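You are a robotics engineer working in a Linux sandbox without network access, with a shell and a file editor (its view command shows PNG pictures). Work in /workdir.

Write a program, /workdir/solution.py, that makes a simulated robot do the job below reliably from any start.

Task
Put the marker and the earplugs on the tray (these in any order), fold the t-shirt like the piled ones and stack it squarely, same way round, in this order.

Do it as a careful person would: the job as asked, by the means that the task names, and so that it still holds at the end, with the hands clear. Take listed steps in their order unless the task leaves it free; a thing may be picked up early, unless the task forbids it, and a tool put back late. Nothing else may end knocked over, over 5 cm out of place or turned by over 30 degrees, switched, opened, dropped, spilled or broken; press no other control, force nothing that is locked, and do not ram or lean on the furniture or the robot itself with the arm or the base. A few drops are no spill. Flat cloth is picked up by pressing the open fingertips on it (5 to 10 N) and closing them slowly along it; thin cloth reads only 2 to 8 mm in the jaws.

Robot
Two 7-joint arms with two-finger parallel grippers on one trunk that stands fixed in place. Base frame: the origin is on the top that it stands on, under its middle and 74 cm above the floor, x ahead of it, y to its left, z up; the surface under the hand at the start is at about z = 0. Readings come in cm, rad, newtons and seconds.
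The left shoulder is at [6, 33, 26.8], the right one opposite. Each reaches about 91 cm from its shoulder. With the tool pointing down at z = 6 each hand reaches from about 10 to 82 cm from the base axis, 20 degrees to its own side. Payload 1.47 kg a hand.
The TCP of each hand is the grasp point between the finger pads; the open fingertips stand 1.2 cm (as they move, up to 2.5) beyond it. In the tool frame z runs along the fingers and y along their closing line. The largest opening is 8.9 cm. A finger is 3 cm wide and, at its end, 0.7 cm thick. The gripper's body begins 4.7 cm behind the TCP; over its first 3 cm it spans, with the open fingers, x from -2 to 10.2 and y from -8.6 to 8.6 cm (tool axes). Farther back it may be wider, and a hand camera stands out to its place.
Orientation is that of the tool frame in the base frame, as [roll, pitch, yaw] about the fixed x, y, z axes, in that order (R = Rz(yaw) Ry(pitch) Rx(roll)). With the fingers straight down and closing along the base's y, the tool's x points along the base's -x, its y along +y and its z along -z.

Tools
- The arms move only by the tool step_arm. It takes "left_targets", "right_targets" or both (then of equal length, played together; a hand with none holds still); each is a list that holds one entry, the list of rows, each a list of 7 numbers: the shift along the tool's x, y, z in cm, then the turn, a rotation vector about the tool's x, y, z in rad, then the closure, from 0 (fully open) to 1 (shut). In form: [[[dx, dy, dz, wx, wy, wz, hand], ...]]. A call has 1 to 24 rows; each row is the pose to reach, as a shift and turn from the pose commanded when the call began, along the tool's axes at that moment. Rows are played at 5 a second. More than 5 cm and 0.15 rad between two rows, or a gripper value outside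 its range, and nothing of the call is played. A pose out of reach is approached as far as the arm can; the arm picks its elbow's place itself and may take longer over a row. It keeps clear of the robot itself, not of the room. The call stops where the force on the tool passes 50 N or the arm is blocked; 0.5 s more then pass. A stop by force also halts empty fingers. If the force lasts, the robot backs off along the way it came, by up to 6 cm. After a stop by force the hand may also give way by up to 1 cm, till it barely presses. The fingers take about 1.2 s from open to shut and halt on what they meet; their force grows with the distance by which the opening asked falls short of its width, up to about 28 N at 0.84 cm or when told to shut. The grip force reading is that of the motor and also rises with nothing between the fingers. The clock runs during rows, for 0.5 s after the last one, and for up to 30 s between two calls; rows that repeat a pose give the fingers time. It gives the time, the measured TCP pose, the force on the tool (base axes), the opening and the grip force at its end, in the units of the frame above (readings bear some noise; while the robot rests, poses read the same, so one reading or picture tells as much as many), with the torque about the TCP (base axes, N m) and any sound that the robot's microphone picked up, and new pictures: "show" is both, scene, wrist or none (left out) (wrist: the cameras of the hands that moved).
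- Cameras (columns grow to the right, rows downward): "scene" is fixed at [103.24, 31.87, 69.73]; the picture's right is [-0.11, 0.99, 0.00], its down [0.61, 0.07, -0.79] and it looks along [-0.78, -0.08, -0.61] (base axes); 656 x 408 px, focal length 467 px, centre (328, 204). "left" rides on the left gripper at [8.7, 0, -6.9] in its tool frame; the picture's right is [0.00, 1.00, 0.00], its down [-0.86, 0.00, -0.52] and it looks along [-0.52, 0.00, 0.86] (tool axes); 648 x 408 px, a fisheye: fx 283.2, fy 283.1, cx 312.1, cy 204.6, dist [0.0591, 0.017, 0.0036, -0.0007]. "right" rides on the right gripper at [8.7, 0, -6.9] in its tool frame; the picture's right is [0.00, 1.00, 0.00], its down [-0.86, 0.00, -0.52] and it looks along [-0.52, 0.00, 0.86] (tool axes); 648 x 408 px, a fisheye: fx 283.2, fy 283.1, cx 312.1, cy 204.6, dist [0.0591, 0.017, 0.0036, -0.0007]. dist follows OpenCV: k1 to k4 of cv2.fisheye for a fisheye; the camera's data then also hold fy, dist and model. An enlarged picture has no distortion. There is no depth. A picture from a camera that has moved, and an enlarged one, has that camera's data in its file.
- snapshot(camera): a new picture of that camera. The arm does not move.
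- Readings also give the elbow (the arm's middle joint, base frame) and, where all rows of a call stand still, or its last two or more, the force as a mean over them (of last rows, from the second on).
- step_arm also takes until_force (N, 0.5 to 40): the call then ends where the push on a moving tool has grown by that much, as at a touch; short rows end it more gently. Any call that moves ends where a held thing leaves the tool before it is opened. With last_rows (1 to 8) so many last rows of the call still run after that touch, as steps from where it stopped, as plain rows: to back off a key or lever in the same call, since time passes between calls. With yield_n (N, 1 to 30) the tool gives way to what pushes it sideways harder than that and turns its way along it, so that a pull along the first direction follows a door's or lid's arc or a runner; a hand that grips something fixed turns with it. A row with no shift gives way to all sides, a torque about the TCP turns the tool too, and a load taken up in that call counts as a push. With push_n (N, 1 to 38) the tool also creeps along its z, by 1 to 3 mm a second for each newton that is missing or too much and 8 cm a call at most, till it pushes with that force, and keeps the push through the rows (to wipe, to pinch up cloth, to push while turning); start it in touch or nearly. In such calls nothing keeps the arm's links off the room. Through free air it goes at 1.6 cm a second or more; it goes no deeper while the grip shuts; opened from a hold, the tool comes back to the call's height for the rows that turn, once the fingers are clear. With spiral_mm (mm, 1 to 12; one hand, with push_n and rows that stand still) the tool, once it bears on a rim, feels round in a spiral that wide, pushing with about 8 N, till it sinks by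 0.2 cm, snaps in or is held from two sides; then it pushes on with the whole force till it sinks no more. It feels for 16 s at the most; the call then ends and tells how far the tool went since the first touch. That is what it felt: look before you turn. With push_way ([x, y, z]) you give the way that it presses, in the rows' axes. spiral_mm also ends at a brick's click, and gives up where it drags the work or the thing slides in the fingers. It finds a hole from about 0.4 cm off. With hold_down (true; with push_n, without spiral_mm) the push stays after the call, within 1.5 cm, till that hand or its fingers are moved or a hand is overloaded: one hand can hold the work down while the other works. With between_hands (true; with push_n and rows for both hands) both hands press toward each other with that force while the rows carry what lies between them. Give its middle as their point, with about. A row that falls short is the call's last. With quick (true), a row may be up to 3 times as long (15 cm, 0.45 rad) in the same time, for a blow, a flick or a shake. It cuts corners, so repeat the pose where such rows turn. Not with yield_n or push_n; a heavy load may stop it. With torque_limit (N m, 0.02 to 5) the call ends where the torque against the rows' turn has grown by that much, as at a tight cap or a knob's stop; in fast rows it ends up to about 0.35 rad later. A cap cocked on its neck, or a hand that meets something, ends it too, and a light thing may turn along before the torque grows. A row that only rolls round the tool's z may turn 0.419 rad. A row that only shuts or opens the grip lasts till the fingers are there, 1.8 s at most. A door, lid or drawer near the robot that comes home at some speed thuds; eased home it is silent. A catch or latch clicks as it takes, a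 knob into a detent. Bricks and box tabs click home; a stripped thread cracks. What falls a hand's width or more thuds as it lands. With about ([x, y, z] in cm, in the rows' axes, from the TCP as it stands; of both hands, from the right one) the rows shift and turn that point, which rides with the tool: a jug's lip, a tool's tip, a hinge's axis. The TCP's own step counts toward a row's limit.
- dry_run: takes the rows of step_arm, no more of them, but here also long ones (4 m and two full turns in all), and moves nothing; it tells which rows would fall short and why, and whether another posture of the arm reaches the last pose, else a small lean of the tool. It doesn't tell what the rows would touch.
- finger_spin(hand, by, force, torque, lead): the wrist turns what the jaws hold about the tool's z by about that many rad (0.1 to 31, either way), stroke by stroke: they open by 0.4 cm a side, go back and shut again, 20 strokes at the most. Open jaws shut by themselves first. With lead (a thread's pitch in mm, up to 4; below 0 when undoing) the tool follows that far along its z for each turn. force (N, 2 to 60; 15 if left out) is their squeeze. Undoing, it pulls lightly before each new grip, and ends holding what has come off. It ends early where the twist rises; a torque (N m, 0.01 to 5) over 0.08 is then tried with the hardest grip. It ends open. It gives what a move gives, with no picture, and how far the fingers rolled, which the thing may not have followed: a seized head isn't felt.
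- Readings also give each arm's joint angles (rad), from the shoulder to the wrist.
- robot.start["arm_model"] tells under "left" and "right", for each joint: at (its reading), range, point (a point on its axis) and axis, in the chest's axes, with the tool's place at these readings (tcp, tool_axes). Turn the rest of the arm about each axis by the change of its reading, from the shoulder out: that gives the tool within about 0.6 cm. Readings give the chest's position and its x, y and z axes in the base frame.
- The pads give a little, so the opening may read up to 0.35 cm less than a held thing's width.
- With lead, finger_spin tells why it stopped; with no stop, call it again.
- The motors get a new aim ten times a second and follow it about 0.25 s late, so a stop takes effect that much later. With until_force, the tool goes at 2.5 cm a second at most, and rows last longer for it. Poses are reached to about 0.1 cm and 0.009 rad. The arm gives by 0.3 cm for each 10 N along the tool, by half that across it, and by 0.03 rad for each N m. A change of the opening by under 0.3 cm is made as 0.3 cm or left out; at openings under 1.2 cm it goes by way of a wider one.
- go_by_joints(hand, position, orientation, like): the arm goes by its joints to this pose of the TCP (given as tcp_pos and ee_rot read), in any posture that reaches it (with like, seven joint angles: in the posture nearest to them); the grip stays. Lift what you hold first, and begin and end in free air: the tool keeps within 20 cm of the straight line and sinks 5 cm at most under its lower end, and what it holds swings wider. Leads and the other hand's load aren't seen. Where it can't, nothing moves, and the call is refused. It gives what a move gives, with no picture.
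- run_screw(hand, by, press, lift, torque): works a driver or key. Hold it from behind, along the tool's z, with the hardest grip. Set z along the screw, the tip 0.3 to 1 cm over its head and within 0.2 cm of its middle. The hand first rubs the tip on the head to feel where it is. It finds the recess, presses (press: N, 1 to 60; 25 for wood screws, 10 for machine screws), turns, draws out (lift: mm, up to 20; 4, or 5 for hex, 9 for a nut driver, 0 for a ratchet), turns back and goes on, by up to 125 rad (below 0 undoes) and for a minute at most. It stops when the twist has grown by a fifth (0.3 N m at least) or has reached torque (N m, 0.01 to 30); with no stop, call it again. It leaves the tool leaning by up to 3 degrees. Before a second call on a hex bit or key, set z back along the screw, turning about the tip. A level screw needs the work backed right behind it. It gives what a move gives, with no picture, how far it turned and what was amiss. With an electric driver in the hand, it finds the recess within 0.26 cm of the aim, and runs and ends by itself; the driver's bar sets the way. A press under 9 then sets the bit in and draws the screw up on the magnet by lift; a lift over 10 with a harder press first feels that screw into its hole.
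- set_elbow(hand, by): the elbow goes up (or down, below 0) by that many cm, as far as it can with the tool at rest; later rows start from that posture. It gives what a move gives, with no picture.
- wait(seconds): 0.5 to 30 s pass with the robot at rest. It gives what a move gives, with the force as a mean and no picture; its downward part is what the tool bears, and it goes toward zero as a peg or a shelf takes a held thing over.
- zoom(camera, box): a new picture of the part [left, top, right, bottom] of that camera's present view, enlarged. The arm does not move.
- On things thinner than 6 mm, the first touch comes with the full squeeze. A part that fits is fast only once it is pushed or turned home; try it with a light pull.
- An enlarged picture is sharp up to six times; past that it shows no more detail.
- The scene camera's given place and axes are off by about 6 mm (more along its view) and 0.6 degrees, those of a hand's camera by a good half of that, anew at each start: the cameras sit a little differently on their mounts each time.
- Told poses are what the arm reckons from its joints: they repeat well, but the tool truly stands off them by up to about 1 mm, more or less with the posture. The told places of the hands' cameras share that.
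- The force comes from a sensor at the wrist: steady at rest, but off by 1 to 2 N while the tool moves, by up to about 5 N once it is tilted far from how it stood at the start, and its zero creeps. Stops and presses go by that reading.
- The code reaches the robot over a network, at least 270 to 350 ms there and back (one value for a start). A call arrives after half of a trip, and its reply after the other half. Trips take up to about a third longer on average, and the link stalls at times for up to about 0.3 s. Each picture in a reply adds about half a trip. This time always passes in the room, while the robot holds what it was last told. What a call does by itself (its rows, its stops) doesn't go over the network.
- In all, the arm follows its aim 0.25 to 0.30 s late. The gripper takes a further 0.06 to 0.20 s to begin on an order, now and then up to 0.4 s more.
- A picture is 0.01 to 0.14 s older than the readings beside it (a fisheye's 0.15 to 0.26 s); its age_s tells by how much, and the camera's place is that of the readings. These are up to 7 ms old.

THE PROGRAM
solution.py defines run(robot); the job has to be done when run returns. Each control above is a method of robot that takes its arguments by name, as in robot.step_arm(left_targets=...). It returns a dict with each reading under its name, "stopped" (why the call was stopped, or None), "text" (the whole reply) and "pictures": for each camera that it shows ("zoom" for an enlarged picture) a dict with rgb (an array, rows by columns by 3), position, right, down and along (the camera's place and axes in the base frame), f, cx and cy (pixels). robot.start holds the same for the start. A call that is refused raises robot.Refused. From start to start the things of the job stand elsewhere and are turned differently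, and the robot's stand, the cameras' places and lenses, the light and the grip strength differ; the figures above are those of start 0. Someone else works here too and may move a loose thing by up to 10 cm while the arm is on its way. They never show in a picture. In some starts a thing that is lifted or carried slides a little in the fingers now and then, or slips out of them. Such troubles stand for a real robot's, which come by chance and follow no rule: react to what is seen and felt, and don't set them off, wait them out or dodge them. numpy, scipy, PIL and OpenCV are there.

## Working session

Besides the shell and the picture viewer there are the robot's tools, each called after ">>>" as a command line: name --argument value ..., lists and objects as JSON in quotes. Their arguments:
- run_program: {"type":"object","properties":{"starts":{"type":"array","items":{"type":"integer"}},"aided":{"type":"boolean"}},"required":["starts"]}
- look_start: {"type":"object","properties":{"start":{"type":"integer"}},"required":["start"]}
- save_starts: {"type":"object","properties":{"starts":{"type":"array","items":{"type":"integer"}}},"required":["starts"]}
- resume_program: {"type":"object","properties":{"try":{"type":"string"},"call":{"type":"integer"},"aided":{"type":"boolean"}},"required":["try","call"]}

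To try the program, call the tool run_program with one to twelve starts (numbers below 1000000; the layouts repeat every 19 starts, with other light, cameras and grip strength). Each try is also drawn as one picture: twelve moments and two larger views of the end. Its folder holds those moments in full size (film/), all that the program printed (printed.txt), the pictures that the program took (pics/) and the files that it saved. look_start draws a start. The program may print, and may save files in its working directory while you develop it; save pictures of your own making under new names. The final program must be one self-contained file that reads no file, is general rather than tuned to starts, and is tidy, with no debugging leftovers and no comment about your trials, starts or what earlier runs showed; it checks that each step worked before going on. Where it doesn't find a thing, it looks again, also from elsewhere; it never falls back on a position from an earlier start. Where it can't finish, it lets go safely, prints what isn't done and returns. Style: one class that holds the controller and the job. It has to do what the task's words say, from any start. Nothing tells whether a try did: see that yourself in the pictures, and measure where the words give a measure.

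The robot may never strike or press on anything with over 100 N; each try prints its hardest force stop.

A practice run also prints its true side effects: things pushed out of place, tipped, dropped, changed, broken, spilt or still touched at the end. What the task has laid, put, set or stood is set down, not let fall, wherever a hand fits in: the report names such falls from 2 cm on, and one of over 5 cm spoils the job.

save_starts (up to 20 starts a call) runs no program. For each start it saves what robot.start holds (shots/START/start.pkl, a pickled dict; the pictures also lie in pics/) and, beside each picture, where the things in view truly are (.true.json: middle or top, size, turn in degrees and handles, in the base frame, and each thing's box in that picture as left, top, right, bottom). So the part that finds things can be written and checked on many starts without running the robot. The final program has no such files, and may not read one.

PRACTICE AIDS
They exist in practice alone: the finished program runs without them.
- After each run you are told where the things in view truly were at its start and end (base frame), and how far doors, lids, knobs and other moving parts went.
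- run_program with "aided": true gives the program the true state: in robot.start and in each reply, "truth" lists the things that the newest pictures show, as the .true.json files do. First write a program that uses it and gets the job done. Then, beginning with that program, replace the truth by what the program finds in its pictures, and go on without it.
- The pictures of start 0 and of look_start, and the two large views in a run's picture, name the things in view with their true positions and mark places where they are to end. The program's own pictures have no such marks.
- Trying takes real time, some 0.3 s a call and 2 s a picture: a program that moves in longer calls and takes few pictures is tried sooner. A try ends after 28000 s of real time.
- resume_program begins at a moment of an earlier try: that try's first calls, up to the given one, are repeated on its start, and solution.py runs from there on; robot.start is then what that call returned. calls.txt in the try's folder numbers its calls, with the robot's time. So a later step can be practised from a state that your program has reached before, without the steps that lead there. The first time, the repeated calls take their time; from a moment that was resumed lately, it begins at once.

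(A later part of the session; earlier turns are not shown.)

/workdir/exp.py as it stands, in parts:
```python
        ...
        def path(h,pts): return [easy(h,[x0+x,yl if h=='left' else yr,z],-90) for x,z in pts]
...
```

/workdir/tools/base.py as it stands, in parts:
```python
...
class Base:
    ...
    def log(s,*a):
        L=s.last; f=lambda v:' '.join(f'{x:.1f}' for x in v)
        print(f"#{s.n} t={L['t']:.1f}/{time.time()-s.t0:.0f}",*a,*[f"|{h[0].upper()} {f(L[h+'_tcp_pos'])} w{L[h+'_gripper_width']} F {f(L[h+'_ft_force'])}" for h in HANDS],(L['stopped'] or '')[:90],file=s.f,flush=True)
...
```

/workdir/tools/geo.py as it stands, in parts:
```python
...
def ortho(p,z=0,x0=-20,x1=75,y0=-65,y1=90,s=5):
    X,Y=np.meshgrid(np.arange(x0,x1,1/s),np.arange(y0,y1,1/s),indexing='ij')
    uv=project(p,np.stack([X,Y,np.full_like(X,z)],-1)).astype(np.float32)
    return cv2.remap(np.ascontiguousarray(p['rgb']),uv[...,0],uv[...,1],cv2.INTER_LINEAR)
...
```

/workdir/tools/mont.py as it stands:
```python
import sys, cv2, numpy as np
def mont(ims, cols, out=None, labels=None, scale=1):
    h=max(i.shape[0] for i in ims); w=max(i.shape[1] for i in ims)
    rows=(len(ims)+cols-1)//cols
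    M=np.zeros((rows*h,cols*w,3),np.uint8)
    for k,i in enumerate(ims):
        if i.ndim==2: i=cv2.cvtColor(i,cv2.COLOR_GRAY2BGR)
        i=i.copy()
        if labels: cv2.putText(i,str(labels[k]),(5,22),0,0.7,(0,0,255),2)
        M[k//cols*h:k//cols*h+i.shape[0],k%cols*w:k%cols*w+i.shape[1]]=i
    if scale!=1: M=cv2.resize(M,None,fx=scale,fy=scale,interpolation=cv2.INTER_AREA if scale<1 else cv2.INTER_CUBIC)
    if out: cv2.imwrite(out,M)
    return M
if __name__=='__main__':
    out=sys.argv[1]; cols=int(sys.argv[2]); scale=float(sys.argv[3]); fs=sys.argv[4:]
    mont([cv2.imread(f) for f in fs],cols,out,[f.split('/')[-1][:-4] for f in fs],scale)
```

```bash
cd /workdir && cat tools/fake.py tools/check.py tools/geo.py tools/show.py tools/final.py; ls runs/007* | head -80
```

```text
"""kinematic stand-in for the robot, to check motions offline"""
import numpy as np, pickle, sys
sys.path.insert(0,'/workdir/tools')
from kin import *
def segd(a,b,c,d):
    t=np.linspace(0,1,8)[:,None]; A=a+(b-a)*t; B=c+(d-c)*t
    return np.linalg.norm(A[:,None]-B[None],axis=2).min()
class Fake:
    class Refused(Exception): pass
    def __init__(s,k=0,verbose=True):
        s.start=pickle.load(open(f'/workdir/shots/{k}/start.pkl','rb')); s.v=verbose
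        s.arm={h:Arm(s.start['arm_model'][h]) for h in ('left','right')}
        s.j={h:s.arm[h].at.copy() for h in s.arm}; s.g={h:0 for h in s.arm}; s.t=0; s.n=0; s.truth=[]
        s.cmd={h:s.arm[h].fk(s.j[h])[:2] for h in s.arm}
    def links(s,h):
        c,C,P,A=s.arm[h].fk(s.j[h]); z=C[:,2]; x=C[:,0]
        return [(P[1],P[3],6.5),(P[3],P[5],5.5),(P[5],c-z*26,5),(c-z*26,c-z*9,4.8),(c-z*8+x*8,c-z*8+x*8,2.5),(c-z*6,c+z*1.5,1.8),(P[1]-[0,0,26],P[1],6)]
    def reply(s):
        r={'t':s.t,'stopped':None,'text':'','pictures':s.start['pictures'],'truth':s.truth}
        for h in s.arm:
            c,C,P,A=s.arm[h].fk(s.j[h])
            r.update({h+'_tcp_pos':c.round(2).tolist(),h+'_ee_rot':Rot.from_matrix(C).as_euler('xyz').tolist(),h+'_ft_force':[0,0,0],h+'_gripper_width':round(max(0.4,8.9*(1-s.g[h])),2),h+'_joint angles':s.j[h].tolist(),h+'_elbow':P[3].tolist(),h+'_grasp_force':0})
        return r
    def step_arm(s,left_targets=None,right_targets=None,quick=False,**kw):
        T={h:np.array(t[0]) for h,t in (('left',left_targets),('right',right_targets)) if t is not None}
        n=len(next(iter(T.values()))); assert n<=24; s.n+=1; W={}
        def warn(k,v,i): 
            if k not in W or v<W[k][0]: W[k]=(round(float(v),2),i+1)
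        base=dict(s.cmd)
        for i in range(n):
            for h,t in T.items():
                p=base[h][0]+base[h][1]@t[i,:3]; R=base[h][1]@Rot.from_rotvec(t[i,3:6]).as_matrix()
                d=np.linalg.norm(p-s.cmd[h][0]); rv=Rot.from_matrix(s.cmd[h][1].T@R).as_rotvec(); f=3 if quick else 1
                assert d<=5*f and np.linalg.norm(rv)<=0.15*f,(d,rv)
                for u in (0.5,1):
                    s.j[h],e=s.arm[h].ik(s.j[h],s.cmd[h][0]+(p-s.cmd[h][0])*u,s.cmd[h][1]@Rot.from_rotvec(rv*u).as_matrix())
                s.cmd[h]=(p,R); s.g[h]=t[i,6]
                if e>0.3: warn(h+' short',-e,i)
                m=np.minimum(s.j[h]-s.arm[h].rng[:,0],s.arm[h].rng[:,1]-s.j[h])
                if m.min()<0.15: warn(f'{h} lim{m.argmin()+1}',m.min(),i)
                L=s.links(h); el=L[1][0]
                if el[0]<-9: warn(h+' wall',el[0],i)
                if h=='right' and el[0]<0 and el[1]<-44: warn('shelf',el[1],i)
                lo=min(min(a[2],b[2])-r for a,b,r in L[1:5] if min(a[0],b[0])<70) if any(min(a[0],b[0])<70 for a,b,r in L[1:5]) else 9
                if lo<1: warn(h+' table',lo,i)
                pole=min(segd(a,b,np.array([0,0,0.]),np.array([0,0,90.]))-r-3 for a,b,r in L[:6])
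                if pole<2: warn(h+' pole',pole,i)
                own=min(segd(a,b,*L[6][:2])-r-6 for a,b,r in L[2:6])
                if own<2: warn(h+' own',own,i)
            gap=min(segd(a,b,c,d)-r-q for a,b,r in s.links('left') for c,d,q in s.links('right'))
            if gap<3: warn('arms',gap,i)
        s.t+=n*0.2+0.85
        if W and s.v: print('  !! call',s.n,W)
        return s.reply()
    def set_elbow(s,hand,by):
        a=s.arm[hand]; q=s.j[hand]; z0=a.fk(q)[2][3][2]; s.n+=1
        for _ in range(120):
            c,C,P,A=a.fk(q); J=np.vstack([np.cross(A,c-P).T/100,A.T*0.3]); n=np.linalg.svd(J)[2][-1]*0.03
            if a.fk(q+n)[2][3][2]<a.fk(q-n)[2][3][2]: n=-n
            q2,e=a.ik(q+n,*s.cmd[hand])
            if e>0.1 or a.fk(q2)[2][3][2]<=P[3][2] or P[3][2]-z0>by: break
            q=q2
        s.j[hand]=q; s.t+=2
        return s.reply()
    def go_by_joints(s,hand,position,orientation,like):
        R=Rot.from_euler('xyz',orientation).as_matrix(); s.cmd[hand]=(np.array(position),R); s.n+=1
        s.j[hand],e=s.arm[hand].ik(np.array(like),*s.cmd[hand],it=100); s.t+=3; assert e<0.3
        return s.reply()
    def snapshot(s,camera): s.t+=0.5; return s.reply()
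    def zoom(s,**k): return s.reply()
import sys,os,json; sys.path.insert(0,'/workdir/tools')
from fake import *
os.makedirs('/tmp/w',exist_ok=True)
src=open('/workdir/solution.py').read()
for k in map(int,sys.argv[1:]):
    r=Fake(k); r.start['truth']=sum([json.load(open(f'/workdir/shots/{k}/pics/000_{c}.true.json'))['things'] for c in ('scene','left','right')],[])
    r.truth=[{'name':'blue t-shirt','own_corners':[[40,8,5],[45,12,35],[45,8,90],[48,8,22]],'neck':[45,8,50],'lies_open':0,'centre':[40,10,3]}]
    os.chdir('/tmp/w'); g={}; exec(src,g); print('start',k); g['run'](r); print('  time',round(r.t,1),'calls',r.n)
    os.system(f'cp log.txt log{k}.txt')
import numpy as np, cv2
def project(p, P):
    d=np.asarray(P,float)-np.asarray(p['position'])
    x=d@np.asarray(p['right']); y=d@np.asarray(p['down']); z=d@np.asarray(p['along'])
    if p.get('model')=='fisheye':
        r=np.hypot(x,y)+1e-9; th=np.arctan2(r,z); k=p['dist']; t2=th*th
        td=th*(1+t2*(k[0]+t2*(k[1]+t2*(k[2]+t2*k[3]))))
        u=p['cx']+p['f']*td*x/r; v=p['cy']+p['fy']*td*y/r
        bad=th>1.25
    else:
        bad=z<1e-3; z=np.where(bad,1,z)
        u=p['cx']+p['f']*x/z; v=p['cy']+p['f']*y/z
    return np.stack([np.where(bad,-1e4,u),np.where(bad,-1e4,v)],-1)
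def ortho(p,z=0,x0=-20,x1=75,y0=-65,y1=90,s=5):
    X,Y=np.meshgrid(np.arange(x0,x1,1/s),np.arange(y0,y1,1/s),indexing='ij')
    uv=project(p,np.stack([X,Y,np.full_like(X,z)],-1)).astype(np.float32)
    return cv2.remap(np.ascontiguousarray(p['rgb']),uv[...,0],uv[...,1],cv2.INTER_LINEAR)
def grid(im,x0=-20,y0=-65,s=5,step=10):
    im=np.ascontiguousarray(im); h,w=im.shape[:2]; o=im.copy()
    for x in range(int(np.ceil(x0/step))*step,int(x0+h/s),step):
        cv2.line(o,(0,int((x-x0)*s)),(w,int((x-x0)*s)),(0,255,255),1); cv2.putText(im,str(x),(0,int((x-x0)*s)),0,0.4,(0,0,255))
    for y in range(int(np.ceil(y0/step))*step,int(y0+w/s),step):
        cv2.line(o,(int((y-y0)*s),0),(int((y-y0)*s),h),(0,255,255),1); cv2.putText(im,str(y),(int((y-y0)*s),10),0,0.4,(0,0,255))
    return cv2.addWeighted(im,0.75,o,0.25,0)
"""show.py out cols scale spec... ; spec = run/startdir:name:cam (o prefix: ortho)"""
import sys,glob,pickle; sys.path.insert(0,'/workdir/tools')
from mont import *; from geo import *
out,cols,scale=sys.argv[1],int(sys.argv[2]),float(sys.argv[3]); ims=[];L=[]
for sp in sys.argv[4:]:
    run,ks,names,cams=sp.split(':')
    for k in ks.split(','):
        for name in names.split(','):
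            for f in sorted(glob.glob(f'/workdir/runs/{run}_start{k}/*{name}.pkl')):
                d=pickle.load(open(f,'rb'))
                for c in cams.split(','):
                    p=d['pictures'].get(c.lstrip('o'))
                    if p is None: continue
                    ims.append(grid(ortho(p,0.5,5,73,-50,58,6)[:,:,::-1],5,-50,6) if c[0]=='o' else p['rgb'][:,:,::-1]); L.append(f'{k} {f.split("/")[-1][:-4]}')
mont(ims,cols,'/workdir/view/'+out+'.png',L,scale)
import sys,glob,pickle; sys.path.insert(0,'/workdir/tools')
from mont import *; from geo import *
ims=[];L=[]
for d in sys.argv[1:]:
    for f in sorted(glob.glob(f'/workdir/runs/{d}/*end.pkl'))[-1:]:
        D=pickle.load(open(f,'rb'))
        im=grid(ortho(D['pictures']['right'],5,10,64,-60,-6,12)[:,:,::-1],10,-60,12)
        for t in D['truth'] or []:
            if 'folded' in t['name'] and t['centre'][2]>2:
                c=np.array(t['centre'][:2]); a=np.radians(t['yaw']); u=np.array([np.cos(a),np.sin(a)]); v=np.array([u[1],-u[0]]); print(t)
                P=np.array([c+i*13.5*u+j*v for i,j in ((1,18.3),(-1,18.3),(-1,-15.7),(1,-15.7))])
                cv2.polylines(im,[((P-[10,-60])[:,::-1]*12).astype(np.int32)],True,(0,0,255),1)
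        ims.append(im); L.append(d)
        s=D['pictures']['scene']; uv=project(s,[38,-32,4]).astype(int); im=cv2.copyMakeBorder(s['rgb'][:,:,::-1],200,200,200,200,0)[uv[1]+92:uv[1]+308,uv[0]+92:uv[0]+308]
        ims.append(cv2.resize(im,None,fx=3,fy=3,interpolation=cv2.INTER_CUBIC)); L.append('')
mont(ims,min(4,len(ims)),'/workdir/view/a.png',L,1 if len(ims)<3 else 0.72)
runs/007_start0:
001_start.pkl
017_hang.pkl
018_laid.pkl
022_taut.pkl
023_diag.pkl
026_free.pkl
030_T.pkl
035_Tlay.pkl
040_stop.pkl
calls.txt
film
film.png
log.txt
pics
printed.txt
solution.py

runs/007_start1:
001_start.pkl
017_hang.pkl
018_laid.pkl
022_taut.pkl
023_diag.pkl
026_free.pkl
030_T.pkl
035_Tlay.pkl
039_stop.pkl
calls.txt
film
film.png
log.txt
pics
printed.txt
solution.py

runs/007_start10:
001_start.pkl
019_hang.pkl
020_laid.pkl
025_taut.pkl
026_diag.pkl
029_free.pkl
034_T.pkl
039_Tlay.pkl
045_stop.pkl
calls.txt
film
film.png
log.txt
pics
printed.txt
solution.py

runs/007_start11:
001_start.pkl
018_hang.pkl
019_laid.pkl
024_taut.pkl
025_diag.pkl
028_free.pkl
033_T.pkl
038_Tlay.pkl
045_hem.pkl
050_Z.pkl
056_side.pkl
059_S1.pkl
060_S2.pkl
063_strip.pkl
069_carry.pkl
071_onpile.pkl
074_end.pkl
calls.txt
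film
film.png
log.txt
pics
printed.txt
solution.py
```

```bash
cd /workdir && for k in 0 1 2 3 4 5 6 7 8 9 10 11; do echo $k $(ls runs/007_start$k | grep pkl | sed 's/.pkl//;s/^..._//' | tr '\n' ' '); done; cat runs/007_start6/log.txt | cut -c1-220 | grep -v "^    l \[" | head -90
```

```text
0 start hang laid taut diag free T Tlay stop
1 start hang laid taut diag free T Tlay stop
2 start hang laid taut diag free T Tlay mid halfheld half side S1 S2 packet carry onpile end
3 start hang laid taut diag free T Tlay hem Z side S1 S2 strip carry onpile end
4 start hang laid taut diag free T Tlay mid halfheld half side S1 S2 packet carry onpile end
5 start hang laid taut diag free T Tlay hem Z stop
6 start hang laid taut diag free T Tlay mid halfheld half side S1 S2 packet carry onpile end
7 start hang laid taut diag free T Tlay hem Z side S1 S2 strip carry onpile end
8 start hang laid taut diag free T Tlay mid halfheld half side S1 S2 packet carry onpile end
9 start hang laid taut diag free T Tlay hem Z side S1 S2 strip carry P1 onpile end
10 start hang laid taut diag free T Tlay stop
11 start hang laid taut diag free T Tlay hem Z side S1 S2 strip carry onpile end
    G fold 25 7 5
    start H,S [[39.6, 21.8, 0.9], [29.3, 18.3, 0.1], [38.7, 31.2, 0.8], [37.7, 14.1, 0.1]] N [19.5, 24.0, 0.4] 0.12
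#1 t=3.1/6 start |L 40.0 36.1 41.0 w8.89 F 0.1 -0.2 0.1 |R 38.0 -26.1 41.0 w8.89 F -0.1 -0.2 -0.1 
#3 t=8.5/12 got marker |L 54.1 1.5 2.9 w1.67 F 0.1 0.0 0.2 |R 38.0 -26.0 41.0 w8.89 F -0.1 -0.4 0.0 
#5 t=14.0/21 set |L 48.1 68.2 3.3 w1.67 F 0.1 0.2 0.4 |R 38.0 -26.0 41.0 w8.89 F -0.2 -0.4 0.0 stopped in row 1 (left hand): the force on the tool changed by as much as was asked; the c
#9 t=22.4/30 got earplugs |L 51.4 33.6 2.9 w3.19 F 0.0 0.2 0.4 |R 38.0 -26.0 41.0 w8.89 F 0.1 -0.6 0.0 
#11 t=26.9/38 set |L 45.5 64.7 3.3 w3.19 F 0.3 0.2 1.1 |R 37.9 -26.0 41.0 w8.89 F 0.0 -0.3 0.1 stopped in row 1 (left hand): the force on the tool changed by as much as was asked; the c
#15 t=34.2/46 posture left |L 42.0 18.0 30.0 w4.07 F 0.0 0.2 0.1 |R 38.0 -26.0 41.0 w8.89 F -0.1 -0.4 -0.1 
#17 t=40.2/117 pinched 7 4.0 |L 38.5 30.8 2.8 w0.35 F -0.6 1.0 7.0 |R 37.9 -26.0 41.0 w8.89 F -0.1 -0.5 0.2 
    hang H,S [[39.3, 9.3, 14.7], [47.3, 1.2, 37.6], [40.7, -1.0, 93.6], [47.0, 1.1, 23.8]] N [38.7, -8.6, 57.2] 0.06
#18 t=44.9/234 hang |L 39.9 -0.1 91.7 w0.33 F 1.7 -0.2 -3.6 |R 45.9 -30.0 30.0 w8.89 F -0.3 -0.6 -0.1 
    laid H,S [[34.3, 2.9, 0.2], [47.1, 13.2, 1.0], [45.8, 29.0, 47.2], [50.0, 2.4, 0.1]] N [37.9, 20.1, 12.2] 0.17
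#19 t=48.5/289 laid |L 44.9 30.0 49.0 w0.33 F 0.0 -0.2 -0.6 |R 38.0 -8.0 34.0 w8.89 F -0.2 -0.5 0.0 
#21 t=55.1/402 pinched 7 4.0 |L 44.8 29.9 49.0 w0.33 F 0.1 0.2 -0.9 |R 34.5 3.5 3.6 w0.44 F -0.4 -0.5 7.0 
    taut 68.3
    taut H,S [[49.4, -24.4, 47.5], [57.3, -7.7, 31.9], [54.1, 40.2, 59.0], [54.1, -10.9, 10.7]] N [55.4, 23.4, 24.3] 0.12
#23 t=60.2/501 taut |L 51.9 40.1 59.7 w0.35 F 0.9 -3.5 -1.3 |R 52.5 -28.1 59.5 w0.4 F -0.3 2.8 -0.8 stopped in row 3 (left hand): the force on the tool changed by as much as was asked; the c
    diag H,S [[27.2, -18.5, 18.8], [41.6, -2.8, 2.5], [35.1, 43.0, 26.0], [54.3, -6.3, 0.1]] N [45.4, 28.1, 0.3] 0.32
#24 t=63.2/547 diag |L 33.9 43.2 28.0 w0.33 F -0.2 -1.3 -0.3 |R 34.0 -22.4 28.0 w0.4 F -0.6 0.8 -0.3 
    free H,S [[22.9, -7.4, 1.1], [39.6, 2.7, 2.0], [35.1, 43.1, 26.1], [52.4, -3.4, 0.1]] N [49.2, 32.2, 0.4] 0.41
#27 t=68.4/616 free |L 33.9 43.2 28.1 w0.33 F 0.2 -0.2 -0.4 |R 42.2 -4.2 33.9 w3.96 F 0.1 -0.3 -0.5 
#29 t=80.1/813 pinched 7 4.0 |L 33.9 43.2 28.1 w0.33 F 0.1 -0.3 -0.3 |R 52.5 -3.7 2.9 w0.4 F 0.0 -0.3 6.9 
    taut 67.0
    T H,S [[53.2, -11.4, 13.6], [52.7, 33.6, 12.5], [54.4, 48.8, 65.7], [57.8, -16.5, 62.7]] N [55.5, 15.0, 49.2] 0.13
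#31 t=86.4/916 T |L 52.0 48.5 65.9 w0.33 F 1.2 -2.6 -1.5 |R 52.0 -18.4 65.4 w0.35 F -0.3 1.9 -0.8 stopped in row 4 (left hand): the force on the tool changed by as much as was asked; the c
    Tlay H,S [[65.1, -11.3, -8.3], [65.0, 32.7, -9.4], [25.7, 43.8, 3.8], [27.4, -15.2, 6.0]] N [38.4, 13.7, 0.6] 0.59
#36 t=100.0/1061 Tlay |L 40.9 30.1 41.0 w4.05 F 0.6 -0.2 -0.3 |R 40.8 -0.1 41.1 w3.96 F -0.3 -0.5 -0.1 
#37 t=102.0/1063 posture right |L 40.9 30.1 41.0 w4.05 F 0.6 -0.2 -0.3 |R 41.0 -0.0 41.0 w3.96 F -0.3 -0.4 -0.2 
    mid [np.float64(41.300000000000004), np.float64(40.3)] 10.700000000000001
#39 t=113.2/1219 pinched 7 5 |L 41.4 33.2 2.7 w0.35 F -0.9 0.7 7.8 |R 40.4 -11.6 6.5 w0.35 F -0.2 -0.8 7.2 
    taut 49.7
    mid H,S [[42.2, -4.4, 17.8], [45.1, 34.7, 20.3], [42.7, 43.6, 25.3], [43.2, -8.7, 27.2]] N [39.6, 17.9, 15.9] 0.09
#41 t=119.0/1297 mid |L 39.8 40.0 51.6 w0.35 F 0.4 -1.6 -0.8 |R 39.9 -9.7 51.6 w0.15 F -0.3 0.6 -0.7 stopped in row 5 (left hand): the force on the tool changed by as much as was asked; the c
    halfheld H,S [[29.4, -5.2, 0.2], [34.9, 33.0, 0.4], [41.5, 43.4, 0.3], [39.4, -8.6, 2.1]] N [25.6, 17.5, 0.2] 0.48
#44 t=126.8/1386 halfheld |L 59.3 39.5 4.0 w0.35 F 0.2 -1.4 0.6 |R 59.3 -9.6 4.8 w0.15 F -0.4 0.3 -0.3 
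    half H,S [[29.5, -5.1, 0.2], [34.9, 33.0, 0.5], [41.5, 43.4, 0.2], [39.5, -8.6, 2.1]] N [25.6, 17.6, 0.2] 0.49
#47 t=134.3/1427 half |L 41.0 30.0 41.0 w3.96 F 0.7 -0.1 -0.4 |R 41.2 -0.0 41.1 w3.96 F 0.0 -0.1 0.0 
    SHORT left 1.6 0.01 []
    SHORT right 1.7 0.01 []
#49 t=142.0/1500 pinched 7 5 |L 57.9 1.5 3.0 w0.68 F 0.0 0.3 6.9 |R 28.7 4.2 2.9 w0.59 F 0.2 -1.0 7.1 
    side H,S [[30.9, 0.2, 46.8], [32.9, -2.9, 18.5], [38.5, 2.2, 6.5], [42.0, -2.7, 37.7]] N [26.7, 3.0, 42.5] 0.08
#50 t=144.8/1554 side |L 57.7 -0.2 56.7 w0.64 F -2.6 -0.2 -1.9 |R 28.7 -0.2 56.6 w0.55 F 4.1 -0.7 -1.4 
#51 t=146.9/1574 S0 |L 57.8 0.8 51.7 w0.64 F -2.6 -0.1 -1.5 |R 28.6 0.8 51.8 w0.55 F 3.5 -0.6 -0.6 
    S1 H,S [[29.4, 26.4, 17.6], [29.9, 12.1, 1.2], [37.6, 3.5, 0.1], [39.9, 23.0, 7.9]] N [25.6, 29.2, 14.0] 0.2
#52 t=150.2/1622 S1 |L 57.6 25.9 27.7 w0.64 F -0.1 0.0 -0.5 |R 28.2 25.8 27.6 w0.55 F 0.1 -0.6 -0.4 
    S2 H,S [[29.3, 4.0, 1.0], [30.0, 7.7, 0.1], [38.0, 0.5, 0.1], [39.3, 13.6, 1.2]] N [24.8, 9.1, 0.2] 0.26
#53 t=154.1/1680 S2 |L 57.5 -3.8 3.5 w0.64 F 0.6 1.6 4.2 |R 28.1 -3.9 3.5 w0.55 F -0.4 0.0 1.6 
    packet H,S [[29.3, 4.2, 1.0], [30.0, 7.7, 0.1], [38.0, 0.5, 0.1], [39.3, 13.6, 1.2]] N [24.8, 9.2, 0.2] 0.26
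#56 t=162.5/1737 packet |L 41.1 23.7 40.7 w4.05 F 0.4 -0.1 -0.1 |R 41.1 -6.0 40.5 w3.96 F -0.3 -0.6 0.2 
    SHORT left 3.3 0.01 []
    SHORT right 2.6 0.01 []
#58 t=171.6/1813 pinched 7 5 |L 57.0 20.5 2.7 w0.15 F -0.8 -0.1 6.5 |R 56.9 -1.4 3.4 w0.79 F -1.1 -0.3 7.4 
    pile [ 36.9 -24.1] 106.0
    carry H,S [[47.2, -2.4, 13.2], [50.6, 6.2, 4.9], [47.9, 17.5, 9.8], [46.8, -8.7, 15.2]] N [39.2, -2.0, 9.4] 0.11
#59 t=174.7/1859 carry |L 44.0 15.0 43.7 w0.11 F 0.5 0.0 -0.7 |R 44.0 -7.0 43.6 w0.77 F -0.4 -0.6 -0.7 
    onpile H,S [[31.0, -32.0, 4.8], [30.5, -25.7, 4.1], [22.3, -15.3, 4.2], [33.9, -38.5, 4.2]] N [23.6, -33.9, 5.0] 0.3
#61 t=182.8/1938 onpile |L 49.6 -8.9 7.8 w0.09 F 0.2 0.0 0.1 |R 55.6 -30.3 7.9 w0.73 F -2.2 -1.2 3.7 
    end H,S [[31.0, -32.0, 4.8], [30.5, -25.7, 4.1], [22.2, -15.2, 4.1], [33.8, -38.5, 4.2]] N [23.5, -34.0, 4.9] 0.31
#64 t=188.9/1972 end |L 44.0 2.1 35.5 w3.96 F 1.0 0.1 -0.2 |R 39.9 -24.2 40.7 w4.05 F -0.5 -0.4 0.0 
```

```bash
cd /workdir && python3 tools/show.py a 4 0.72 007:6:hang,laid,taut,diag,free,T,Tlay,mid,halfheld,half,side,S1,S2,packet:scene && python3 tools/show.py b 4 0.72 007:6:laid,diag,free,Tlay,half,packet:left,right
```

```text
(no output)
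```

View /workdir/view/a.png

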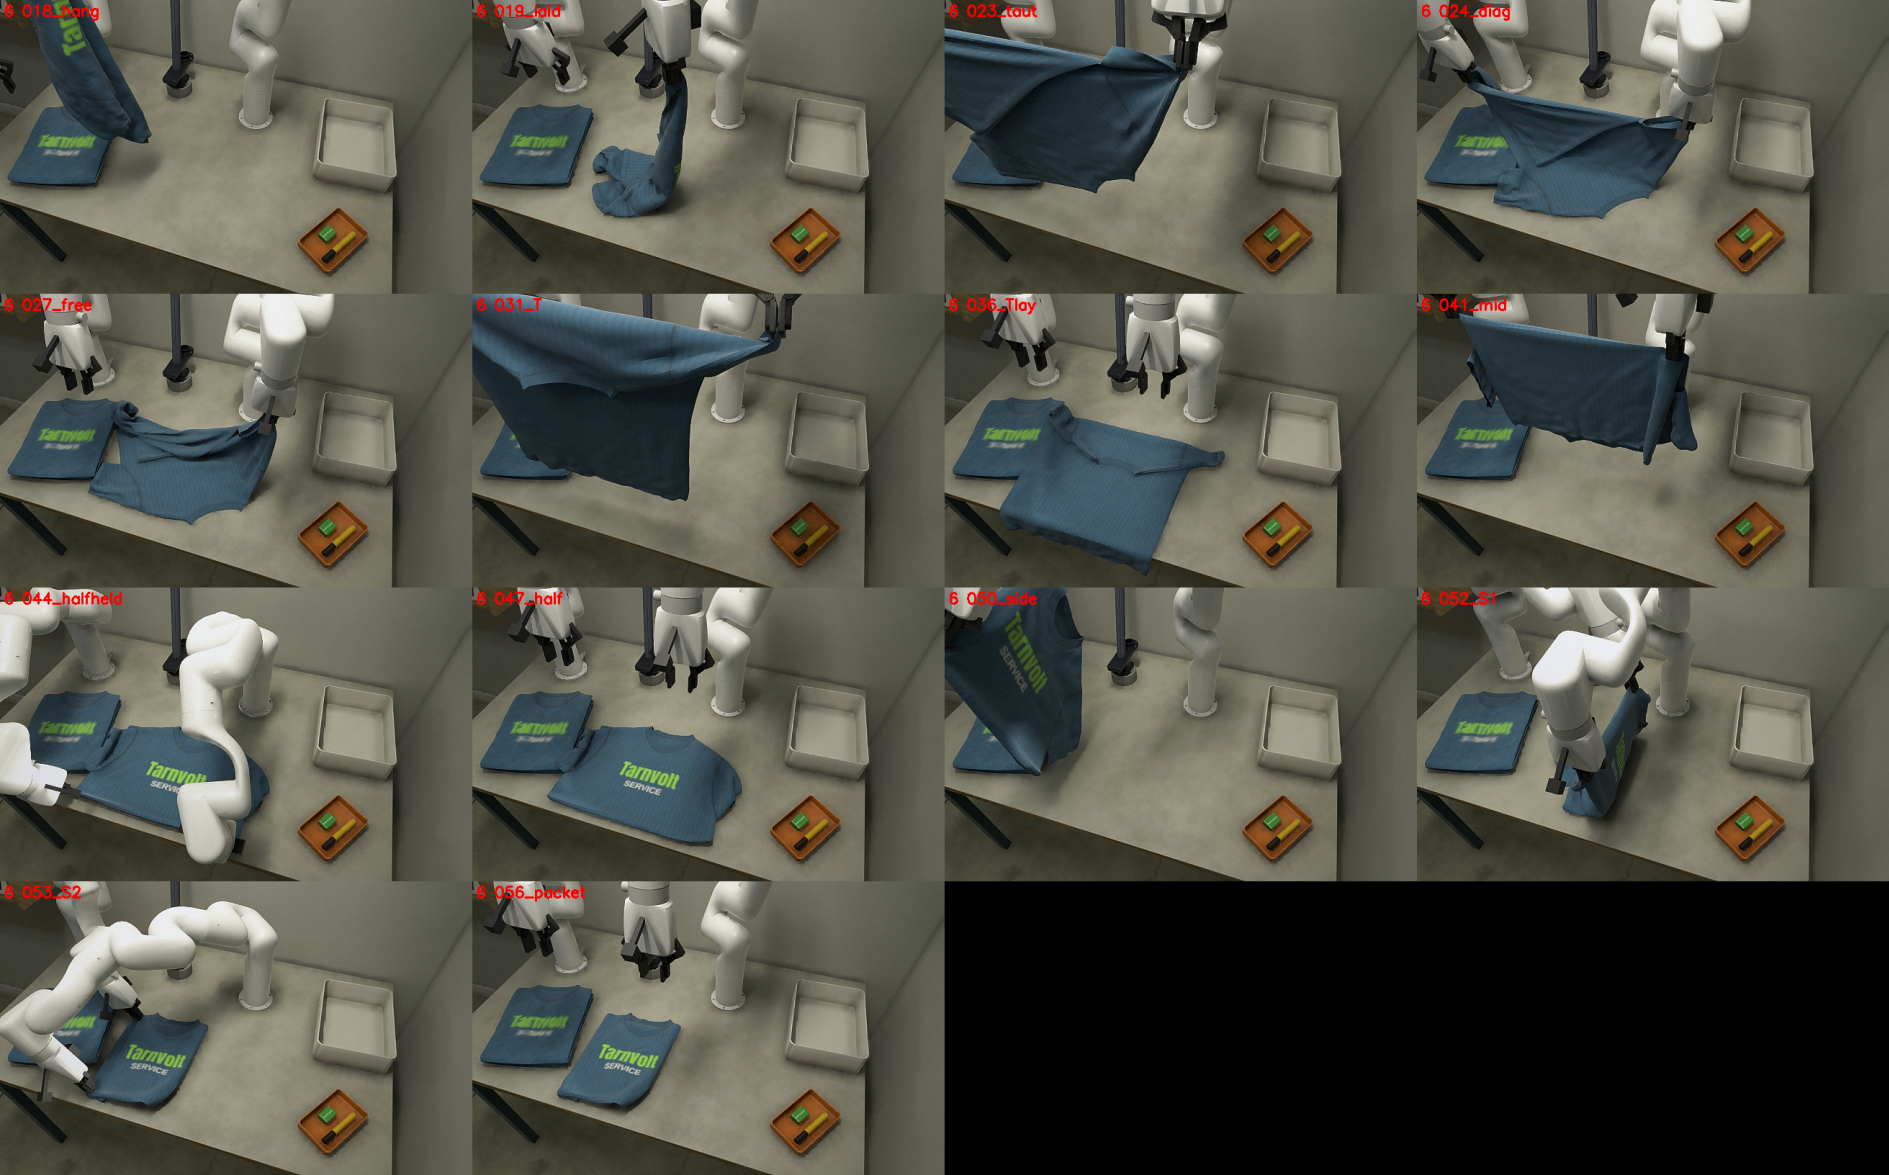

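View /workdir/view/b.png

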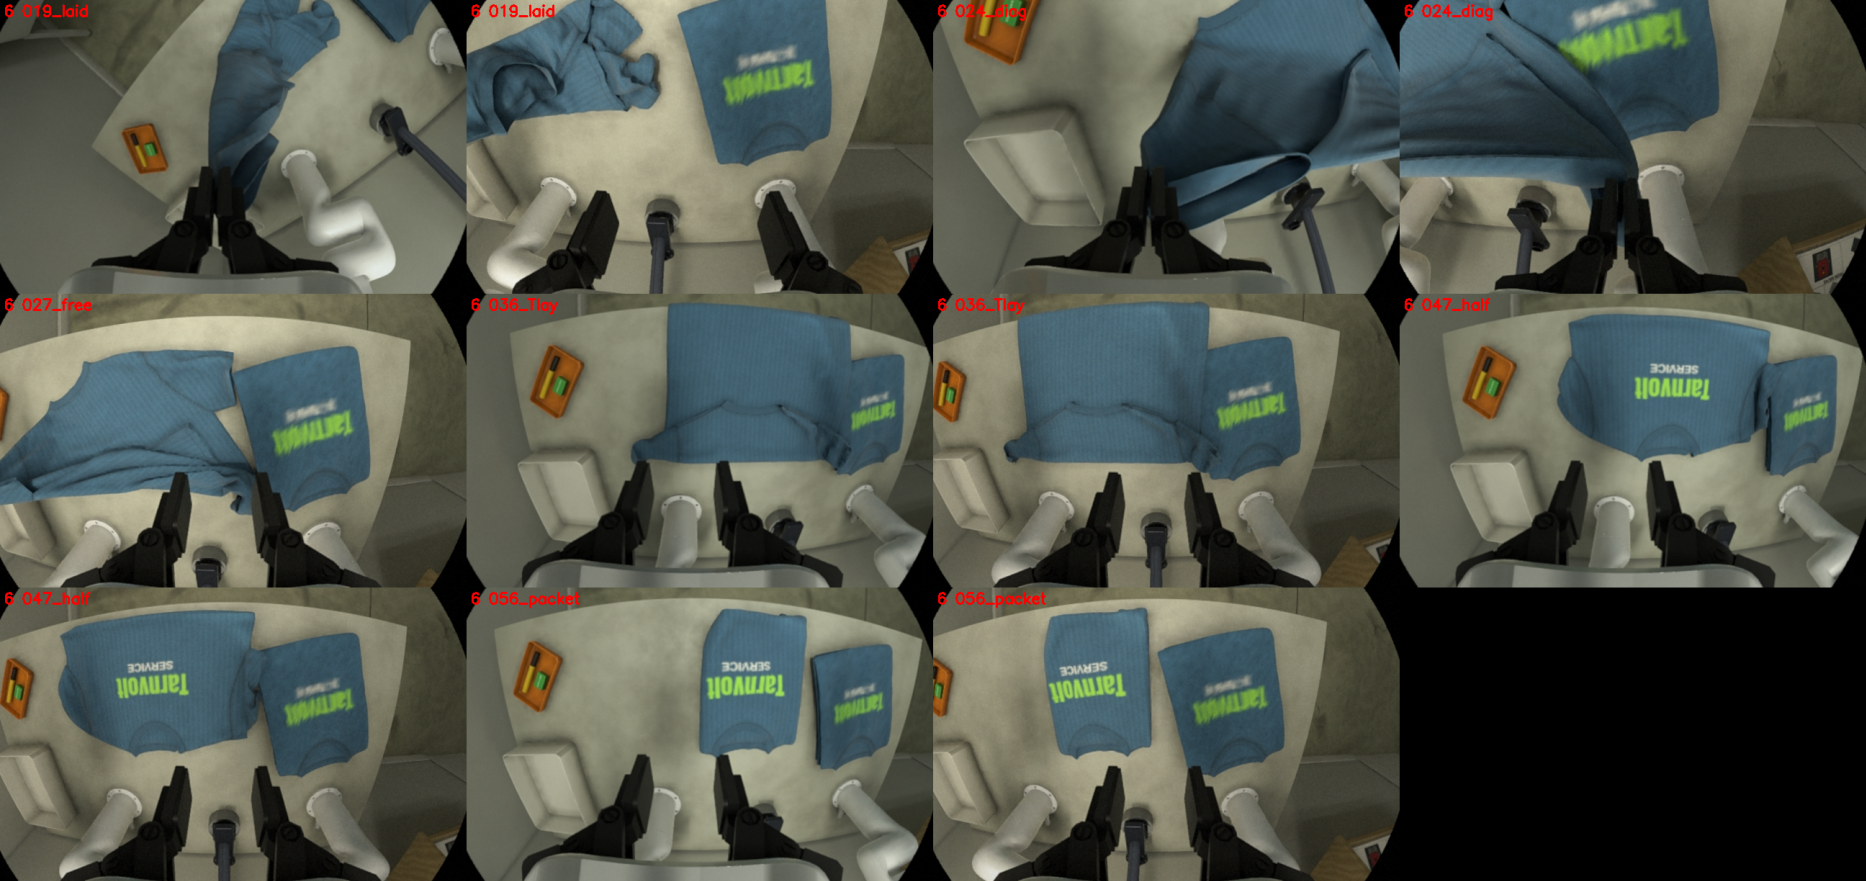

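```bash
cd /workdir && for k in 0 1 5 10; do echo == $k; grep -v "^    l \[" runs/007_start$k/log.txt | tail -6 | cut -c1-260; done; grep -h "got\| set " runs/007_start*/log.txt | cut -c1-75 | awk '{print $3,$4,$8,$9}' | tr '\n' ';'; echo; grep -h "taut [0-9]" runs/007_start*/log.txt | tr -d '\n'
```

```text
== 0
#35 t=92.8/977 Tlay |L 41.0 30.1 41.0 w4.0 F -0.6 0.1 -0.2 |R 40.9 -0.2 41.0 w4.03 F 0.3 0.0 -0.2 
#36 t=95.0/979 posture right |L 41.0 30.1 41.0 w4.0 F -0.7 0.1 -0.2 |R 41.0 -0.0 41.0 w4.03 F 0.4 -0.5 -0.1 
    mid [np.float64(41.300000000000004), np.float64(39.30000000000001)] 8.55
#38 t=104.2/1077 pinched 7 4 |L 41.5 31.1 2.7 w0.39 F -0.5 0.6 7.2 |R 39.2 -13.8 6.0 w0.0 F -2.2 -0.4 7.3 
#39 t=105.6/1102 STOP |L 41.6 33.6 13.3 w0.36 F -0.6 -0.2 -0.7 |R 40.7 -9.8 15.1 w0.0 F -0.2 -0.1 -0.2 stopped in row 3 (right hand): the held thing left the tool; the commanded pose is now the
    stop H,S [[64.4, -5.6, -9.1], [64.7, 38.1, -3.7], [22.9, 39.1, 0.9], [26.2, -11.4, 2.2]] N [40.3, 16.9, 2.5] 0.55
== 1
#30 t=76.8/816 T |L 51.7 50.2 66.1 w0.32 F -0.1 -1.6 -0.3 |R 52.0 -19.4 65.6 w0.2 F -0.7 1.9 -0.7 stopped in row 5 (right hand): the force on the tool changed by as much as was asked; the 
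    Tlay H,S [[56.7, -8.3, 0.2], [50.6, 38.2, 0.1], [28.7, 47.1, 2.3], [30.4, -14.7, 7.8]] N [29.8, 15.5, 0.8] 0.57
#35 t=89.5/929 Tlay |L 42.1 29.9 41.1 w4.0 F -0.3 0.0 0.3 |R 42.1 -0.1 41.1 w4.0 F -0.5 0.1 0.1 
#37 t=95.0/970 pinched 7 4.0 |L 50.8 37.6 2.9 w0.28 F -0.7 -2.4 6.8 |R 56.8 -7.7 2.8 w0.0 F -0.3 1.5 5.9 
#38 t=96.6/991 STOP |L 51.4 36.2 18.0 w0.28 F -0.3 -0.3 -0.4 |R 54.0 -6.2 17.9 w0.0 F -0.7 0.3 0.1 stopped in row 3 (right hand): the held thing left the tool; the commanded pose is now the
    stop H,S [[58.1, -5.7, 0.2], [55.9, 40.0, 7.6], [33.7, 49.9, 0.8], [31.6, -13.3, 6.0]] N [31.8, 16.9, 1.0] 0.53
== 5
    Z H,S [[63.8, -5.6, 1.8], [59.5, 36.2, 3.9], [31.0, 36.6, 0.7], [52.8, 34.1, 1.8]] N [43.2, 32.4, 5.3] 0.28
#45 t=131.7/1382 Z |L 41.1 30.1 41.0 w4.01 F 0.0 0.3 -0.1 |R 41.0 -0.2 40.9 w4.01 F 0.2 -0.1 -0.3 
    SHORT right 1.8 0.0 []
#47 t=144.0/1522 pinched 7 5 |L 46.1 19.0 3.4 w0.47 F -0.9 -0.1 6.8 |R 63.1 2.8 2.7 w0.36 F -0.6 -0.1 6.4 
#48 t=146.8/1573 STOP |L 38.6 23.7 46.7 w0.0 F 0.2 0.2 0.0 |R 50.5 -18.8 46.4 w0.36 F 0.1 0.0 -1.4 stopped in row 9 (left hand): the held thing left the tool; the commanded pose is now the 
    stop H,S [[51.7, -21.2, 38.3], [46.7, -23.4, 12.8], [34.2, 15.4, 0.7], [50.9, -4.5, 0.1]] N [48.4, -1.4, 7.5] 0.16
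== 10
    Tlay H,S [[59.2, -21.8, 4.8], [63.3, 21.2, 0.9], [27.4, 39.3, 2.3], [28.6, -18.5, 7.5]] N [38.7, 10.5, 0.7] 0.58
#39 t=88.8/990 Tlay |L 41.0 28.1 40.6 w3.96 F 0.2 0.0 -0.2 |R 41.0 -2.5 41.0 w4.0 F -0.1 0.2 -0.2 
    mid [np.float64(32.0), np.float64(27.900000000000006)] -0.3000000000000007
#43 t=96.0/1066 pinched 0 4 |L 32.2 22.7 3.0 w0.4 F -0.5 -0.1 2.8 |R 27.8 -23.0 6.2 w0.0 F -0.8 0.1 2.7 
#44 t=97.5/1094 STOP |L 39.0 30.4 17.6 w0.36 F 0.3 -0.2 0.0 |R 37.8 -12.7 18.6 w0.0 F 0.2 0.0 0.3 stopped in row 3 (right hand): the held thing left the tool; the commanded pose is now the
    stop H,S [[57.2, -21.7, 4.8], [63.8, 21.2, 0.4], [32.1, 44.5, 1.7], [32.0, -9.3, 3.8]] N [42.6, 21.6, 7.4] 0.5
got marker 2.8 w1.69;set |L w1.69 F;got earplugs 2.7 w3.2;set |L w3.2 F;got marker 2.8 w1.68;set |L w1.68 F;got earplugs 3.0 w3.2;set |L w3.2 F;got marker 2.8 w1.67;set |L w1.67 F;got earplugs 2.7 w3.2;set |L w3.2 F;got marker 2.9 w1.68;set |L w1.68 F;got earplugs 2.8 w3.18;set |L w3.18 F;got marker 2.8 w1.68;set |L w1.68 F;got earplugs 2.9 w3.2;set |L w3.2 F;got marker 2.8 w1.68;set |L w1.68 F;got earplugs 2.8 w0.0;set |L w0.0 F;got marker 2.9 w1.67;set |L w1.67 F;got earplugs 2.8 w3.19;set |L w3.19 F;got marker 2.7 w1.67;set |L w1.63 F;got earplugs 2.7 w3.19;set |L w3.19 F;got marker 2.9 w1.67;set |L w1.67 F;got earplugs 2.9 w3.19;set |L w3.19 F;got marker 2.8 w1.69;set |L w1.66 F;got earplugs 2.9 w3.2;set |L w3.2 F;got marker 2.8 w1.67;set |L w1.67 F;got earplugs 2.9 w3.19;set |L w3.19 F;got marker 2.9 w1.68;set |L w1.68 F;got earplugs 3.0 w3.19;set |L w3.19 F;
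    taut 65.0    taut 66.8    taut 63.6    taut 69.7    taut 65.8    taut 63.1    taut 66.8    taut 70.7    taut 44.2    taut 68.0    taut 65.1    taut 67.7    taut 52.0    taut 72.1    taut 67.3    taut 46.4    taut 61.8    taut 70.8    taut 67.8    taut 52.0    taut 84.0    taut 45.4    taut 45.4    taut 68.3    taut 67.0    taut 49.7    taut 64.1    taut 62.2    taut 42.3    taut 68.0    taut 66.1    taut 71.6    taut 48.8    taut 66.8    taut 80.0    taut 50.0    taut 68.0
```

```bash
cd /workdir && cat > /tmp/c.py <<'E'
import sys,glob,pickle; sys.path.insert(0,'/workdir/tools')
from geo import *
for k in (2,3,4,6,8):
    for cam in ('scene','left','right'):
        out=[]
        for f in sorted(glob.glob(f'runs/007_start{k}/*.pkl')):
            if not any(n in f for n in ('start.','Tlay','half.','free','end','diag')): continue
            d=pickle.load(open(f,'rb')); p=d['pictures'].get(cam)
            if p is None: continue
            im=ortho(p,0,15,58,-50,70,2).astype(float); ok=im.sum(2)>60
            c=np.log(im[ok]+2); c1=c[:,2]-c[:,0]; c2=c[:,1]-c[:,0]
            t=c1<np.percentile(c1,20)+0.15
            b=c1>np.median(c1[t])+0.45
            out.append('%s %.2f %.2f %.2f|%.2f %.2f'%(f.split('_')[-1][:4],np.median(c1[t]),np.median(c2[t]),np.median(c[t,1]),np.median(c1[b]),np.median(c2[b])))
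        print(k,cam,'  '.join(out))
E
python3 /tmp/c.py; cat tools/mont.py; python3 -c "
import pickle;d=pickle.load(open('shots/0/start.pkl','rb'));print(d.keys());print({k:(v if k!='rgb' else 0) for k,v in d['pictures']['left'].items()})"
```

```text
2 scene star 0.00 0.06 4.91|0.66 0.42  diag -0.02 0.06 4.70|0.68 0.44  free -0.01 0.06 4.74|0.67 0.42  Tlay -0.01 0.06 4.73|0.65 0.41  half 0.00 0.06 4.85|0.64 0.41  end. 0.00 0.06 4.84|0.64 0.41
2 left star -0.09 0.02 4.97|0.52 0.34  diag -0.10 0.01 4.77|0.45 0.29  Tlay -0.10 0.02 4.84|0.56 0.37  half -0.09 0.02 4.93|0.53 0.35  end. -0.09 0.02 4.82|0.58 0.38
2 right star -0.04 0.04 4.98|0.68 0.45  diag 0.47 0.31 4.54|0.94 0.66  free -0.04 0.04 4.84|0.64 0.41  Tlay -0.05 0.04 4.84|0.64 0.41  half -0.03 0.04 4.90|0.65 0.42  end. -0.04 0.04 4.92|0.69 0.45
3 scene star -0.13 0.00 5.02|0.54 0.37  diag -0.14 -0.01 4.83|0.53 0.36  free -0.14 0.00 4.85|0.53 0.36  Tlay -0.15 -0.01 4.84|0.53 0.35  end. -0.14 0.00 5.00|0.50 0.34
3 left star -0.08 0.02 4.94|0.52 0.34  diag -0.09 0.01 4.69|0.48 0.31  Tlay -0.09 0.02 4.74|0.58 0.37  end. -0.09 0.02 4.96|0.54 0.35
3 right star -0.12 -0.01 5.06|0.59 0.38  diag 0.36 0.24 4.38|nan nan  free -0.12 0.00 4.91|0.55 0.35  Tlay -0.13 -0.01 4.87|0.55 0.36  end. -0.12 0.00 4.98|0.54 0.35
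4 scene star 0.01 0.07 5.02|0.65 0.42  diag 0.00 0.07 4.80|0.69 0.45  free 0.00 0.07 4.84|0.67 0.43  Tlay 0.00 0.07 4.85|0.66 0.42  half 0.01 0.07 4.98|0.66 0.42  end. 0.01 0.08 4.98|0.66 0.42
4 left star 0.01 0.07 5.00|0.62 0.41  diag -0.01 0.07 4.78|0.57 0.37  Tlay 0.00 0.07 4.92|0.67 0.43  half 0.01 0.07 4.89|0.66 0.43  end. 0.01 0.07 4.94|0.68 0.44
4 right star -0.01 0.05 5.14|0.69 0.44  diag 0.45 0.29 4.45|0.95 0.63  free -0.01 0.05 5.01|0.67 0.42  Tlay -0.02 0.05 5.02|0.66 0.42  half -0.01 0.05 5.16|0.65 0.41  end. -0.01 0.05 5.19|0.69 0.43
6 scene star -0.17 -0.02 4.87|0.47 0.32  diag -0.18 -0.02 4.74|0.49 0.34  free -0.18 -0.02 4.76|0.48 0.33  Tlay -0.18 -0.02 4.80|0.48 0.33  half -0.18 -0.02 4.80|0.48 0.33  end. -0.18 -0.02 4.91|0.45 0.31
6 left star -0.15 0.01 5.00|0.46 0.34  diag -0.17 0.01 4.72|0.42 0.31  Tlay -0.17 0.01 4.84|0.50 0.37  half -0.17 0.01 4.89|0.50 0.36  end. -0.16 0.01 4.96|0.49 0.35
6 right star -0.20 -0.02 5.03|0.50 0.36  diag -0.21 -0.01 4.80|0.41 0.30  free -0.20 -0.02 5.04|0.45 0.33  Tlay -0.21 -0.02 4.89|0.46 0.34  half -0.21 -0.02 4.85|0.46 0.34  end. -0.21 -0.02 5.00|0.45 0.33
8 scene star -0.13 -0.01 5.02|0.43 0.28  diag -0.13 -0.01 4.90|0.46 0.29  free -0.13 -0.01 4.84|0.45 0.28  Tlay -0.14 -0.01 4.84|0.46 0.29  half -0.14 -0.01 4.87|0.45 0.28  end. -0.13 -0.01 5.00|0.44 0.28
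8 left star -0.20 -0.03 4.94|0.41 0.29  diag -0.22 -0.04 4.62|0.34 0.25  Tlay -0.22 -0.04 4.74|0.45 0.32  half -0.21 -0.03 4.80|0.45 0.31  end. -0.21 -0.03 4.84|0.43 0.30
8 right star -0.08 0.02 4.96|0.63 0.42  diag 0.40 0.27 4.20|nan nan  free -0.09 0.02 4.84|0.60 0.39  Tlay -0.10 0.02 4.84|0.59 0.38  half -0.10 0.02 4.82|0.59 0.39  end. -0.09 0.02 4.96|0.58 0.38
import sys, cv2, numpy as np
def mont(ims, cols, out=None, labels=None, scale=1):
    h=max(i.shape[0] for i in ims); w=max(i.shape[1] for i in ims)
    rows=(len(ims)+cols-1)//cols
    M=np.zeros((rows*h,cols*w,3),np.uint8)
    for k,i in enumerate(ims):
        if i.ndim==2: i=cv2.cvtColor(i,cv2.COLOR_GRAY2BGR)
        i=i.copy()
        if labels: cv2.putText(i,str(labels[k]),(5,22),0,0.7,(0,0,255),2)
        M[k//cols*h:k//cols*h+i.shape[0],k%cols*w:k%cols*w+i.shape[1]]=i
    if scale!=1: M=cv2.resize(M,None,fx=scale,fy=scale,interpolation=cv2.INTER_AREA if scale<1 else cv2.INTER_CUBIC)
    if out: cv2.imwrite(out,M)
    return M
if __name__=='__main__':
    out=sys.argv[1]; cols=int(sys.argv[2]); scale=float(sys.argv[3]); fs=sys.argv[4:]
    mont([cv2.imread(f) for f in fs],cols,out,[f.split('/')[-1][:-4] for f in fs],scale)
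dict_keys(['stopped', 'text', 't', 'left_tcp_pos', 'left_ee_rot', 'left_ft_force', 'left_torque', 'left_gripper_width', 'left_grasp_force', 'left_joint angles', 'left_elbow', 'right_tcp_pos', 'right_ee_rot', 'right_ft_force', 'right_torque', 'right_gripper_width', 'right_grasp_force', 'right_joint angles', 'right_elbow', 'chest position', 'chest axes', 'pictures', 'arm_model'])
{'position': array([31.95, 47.59, 43.78]), 'right': array([ 1.1e-03,  1.0e+00, -4.0e-04]), 'down': array([ 8.564e-01, -7.000e-04,  5.162e-01]), 'along': array([ 0.5162, -0.001 , -0.8564]), 'f': 283.2, 'cx': 312.1, 'cy': 204.6, 'fy': 283.1, 'dist': array([ 0.0591,  0.017 ,  0.0036, -0.0007]), 'model': 'fisheye', 'age_s': 0.236, 'rgb': 0}
numpy/_core/fromnumeric.py:3860: RuntimeWarning: Mean of empty slice.
  return _methods._mean(a, axis=axis, dtype=dtype,
numpy/_core/_methods.py:144: RuntimeWarning: invalid value encountered in scalar divide
  ret = ret.dtype.type(ret / rcount)
```

```bash
cd /workdir && python3 tools/show.py a 6 0.48 007:0,1,2,3,4,5,6,7,8,9,10,11:taut,_T,Tlay:scene
```

```text
(no output)
```

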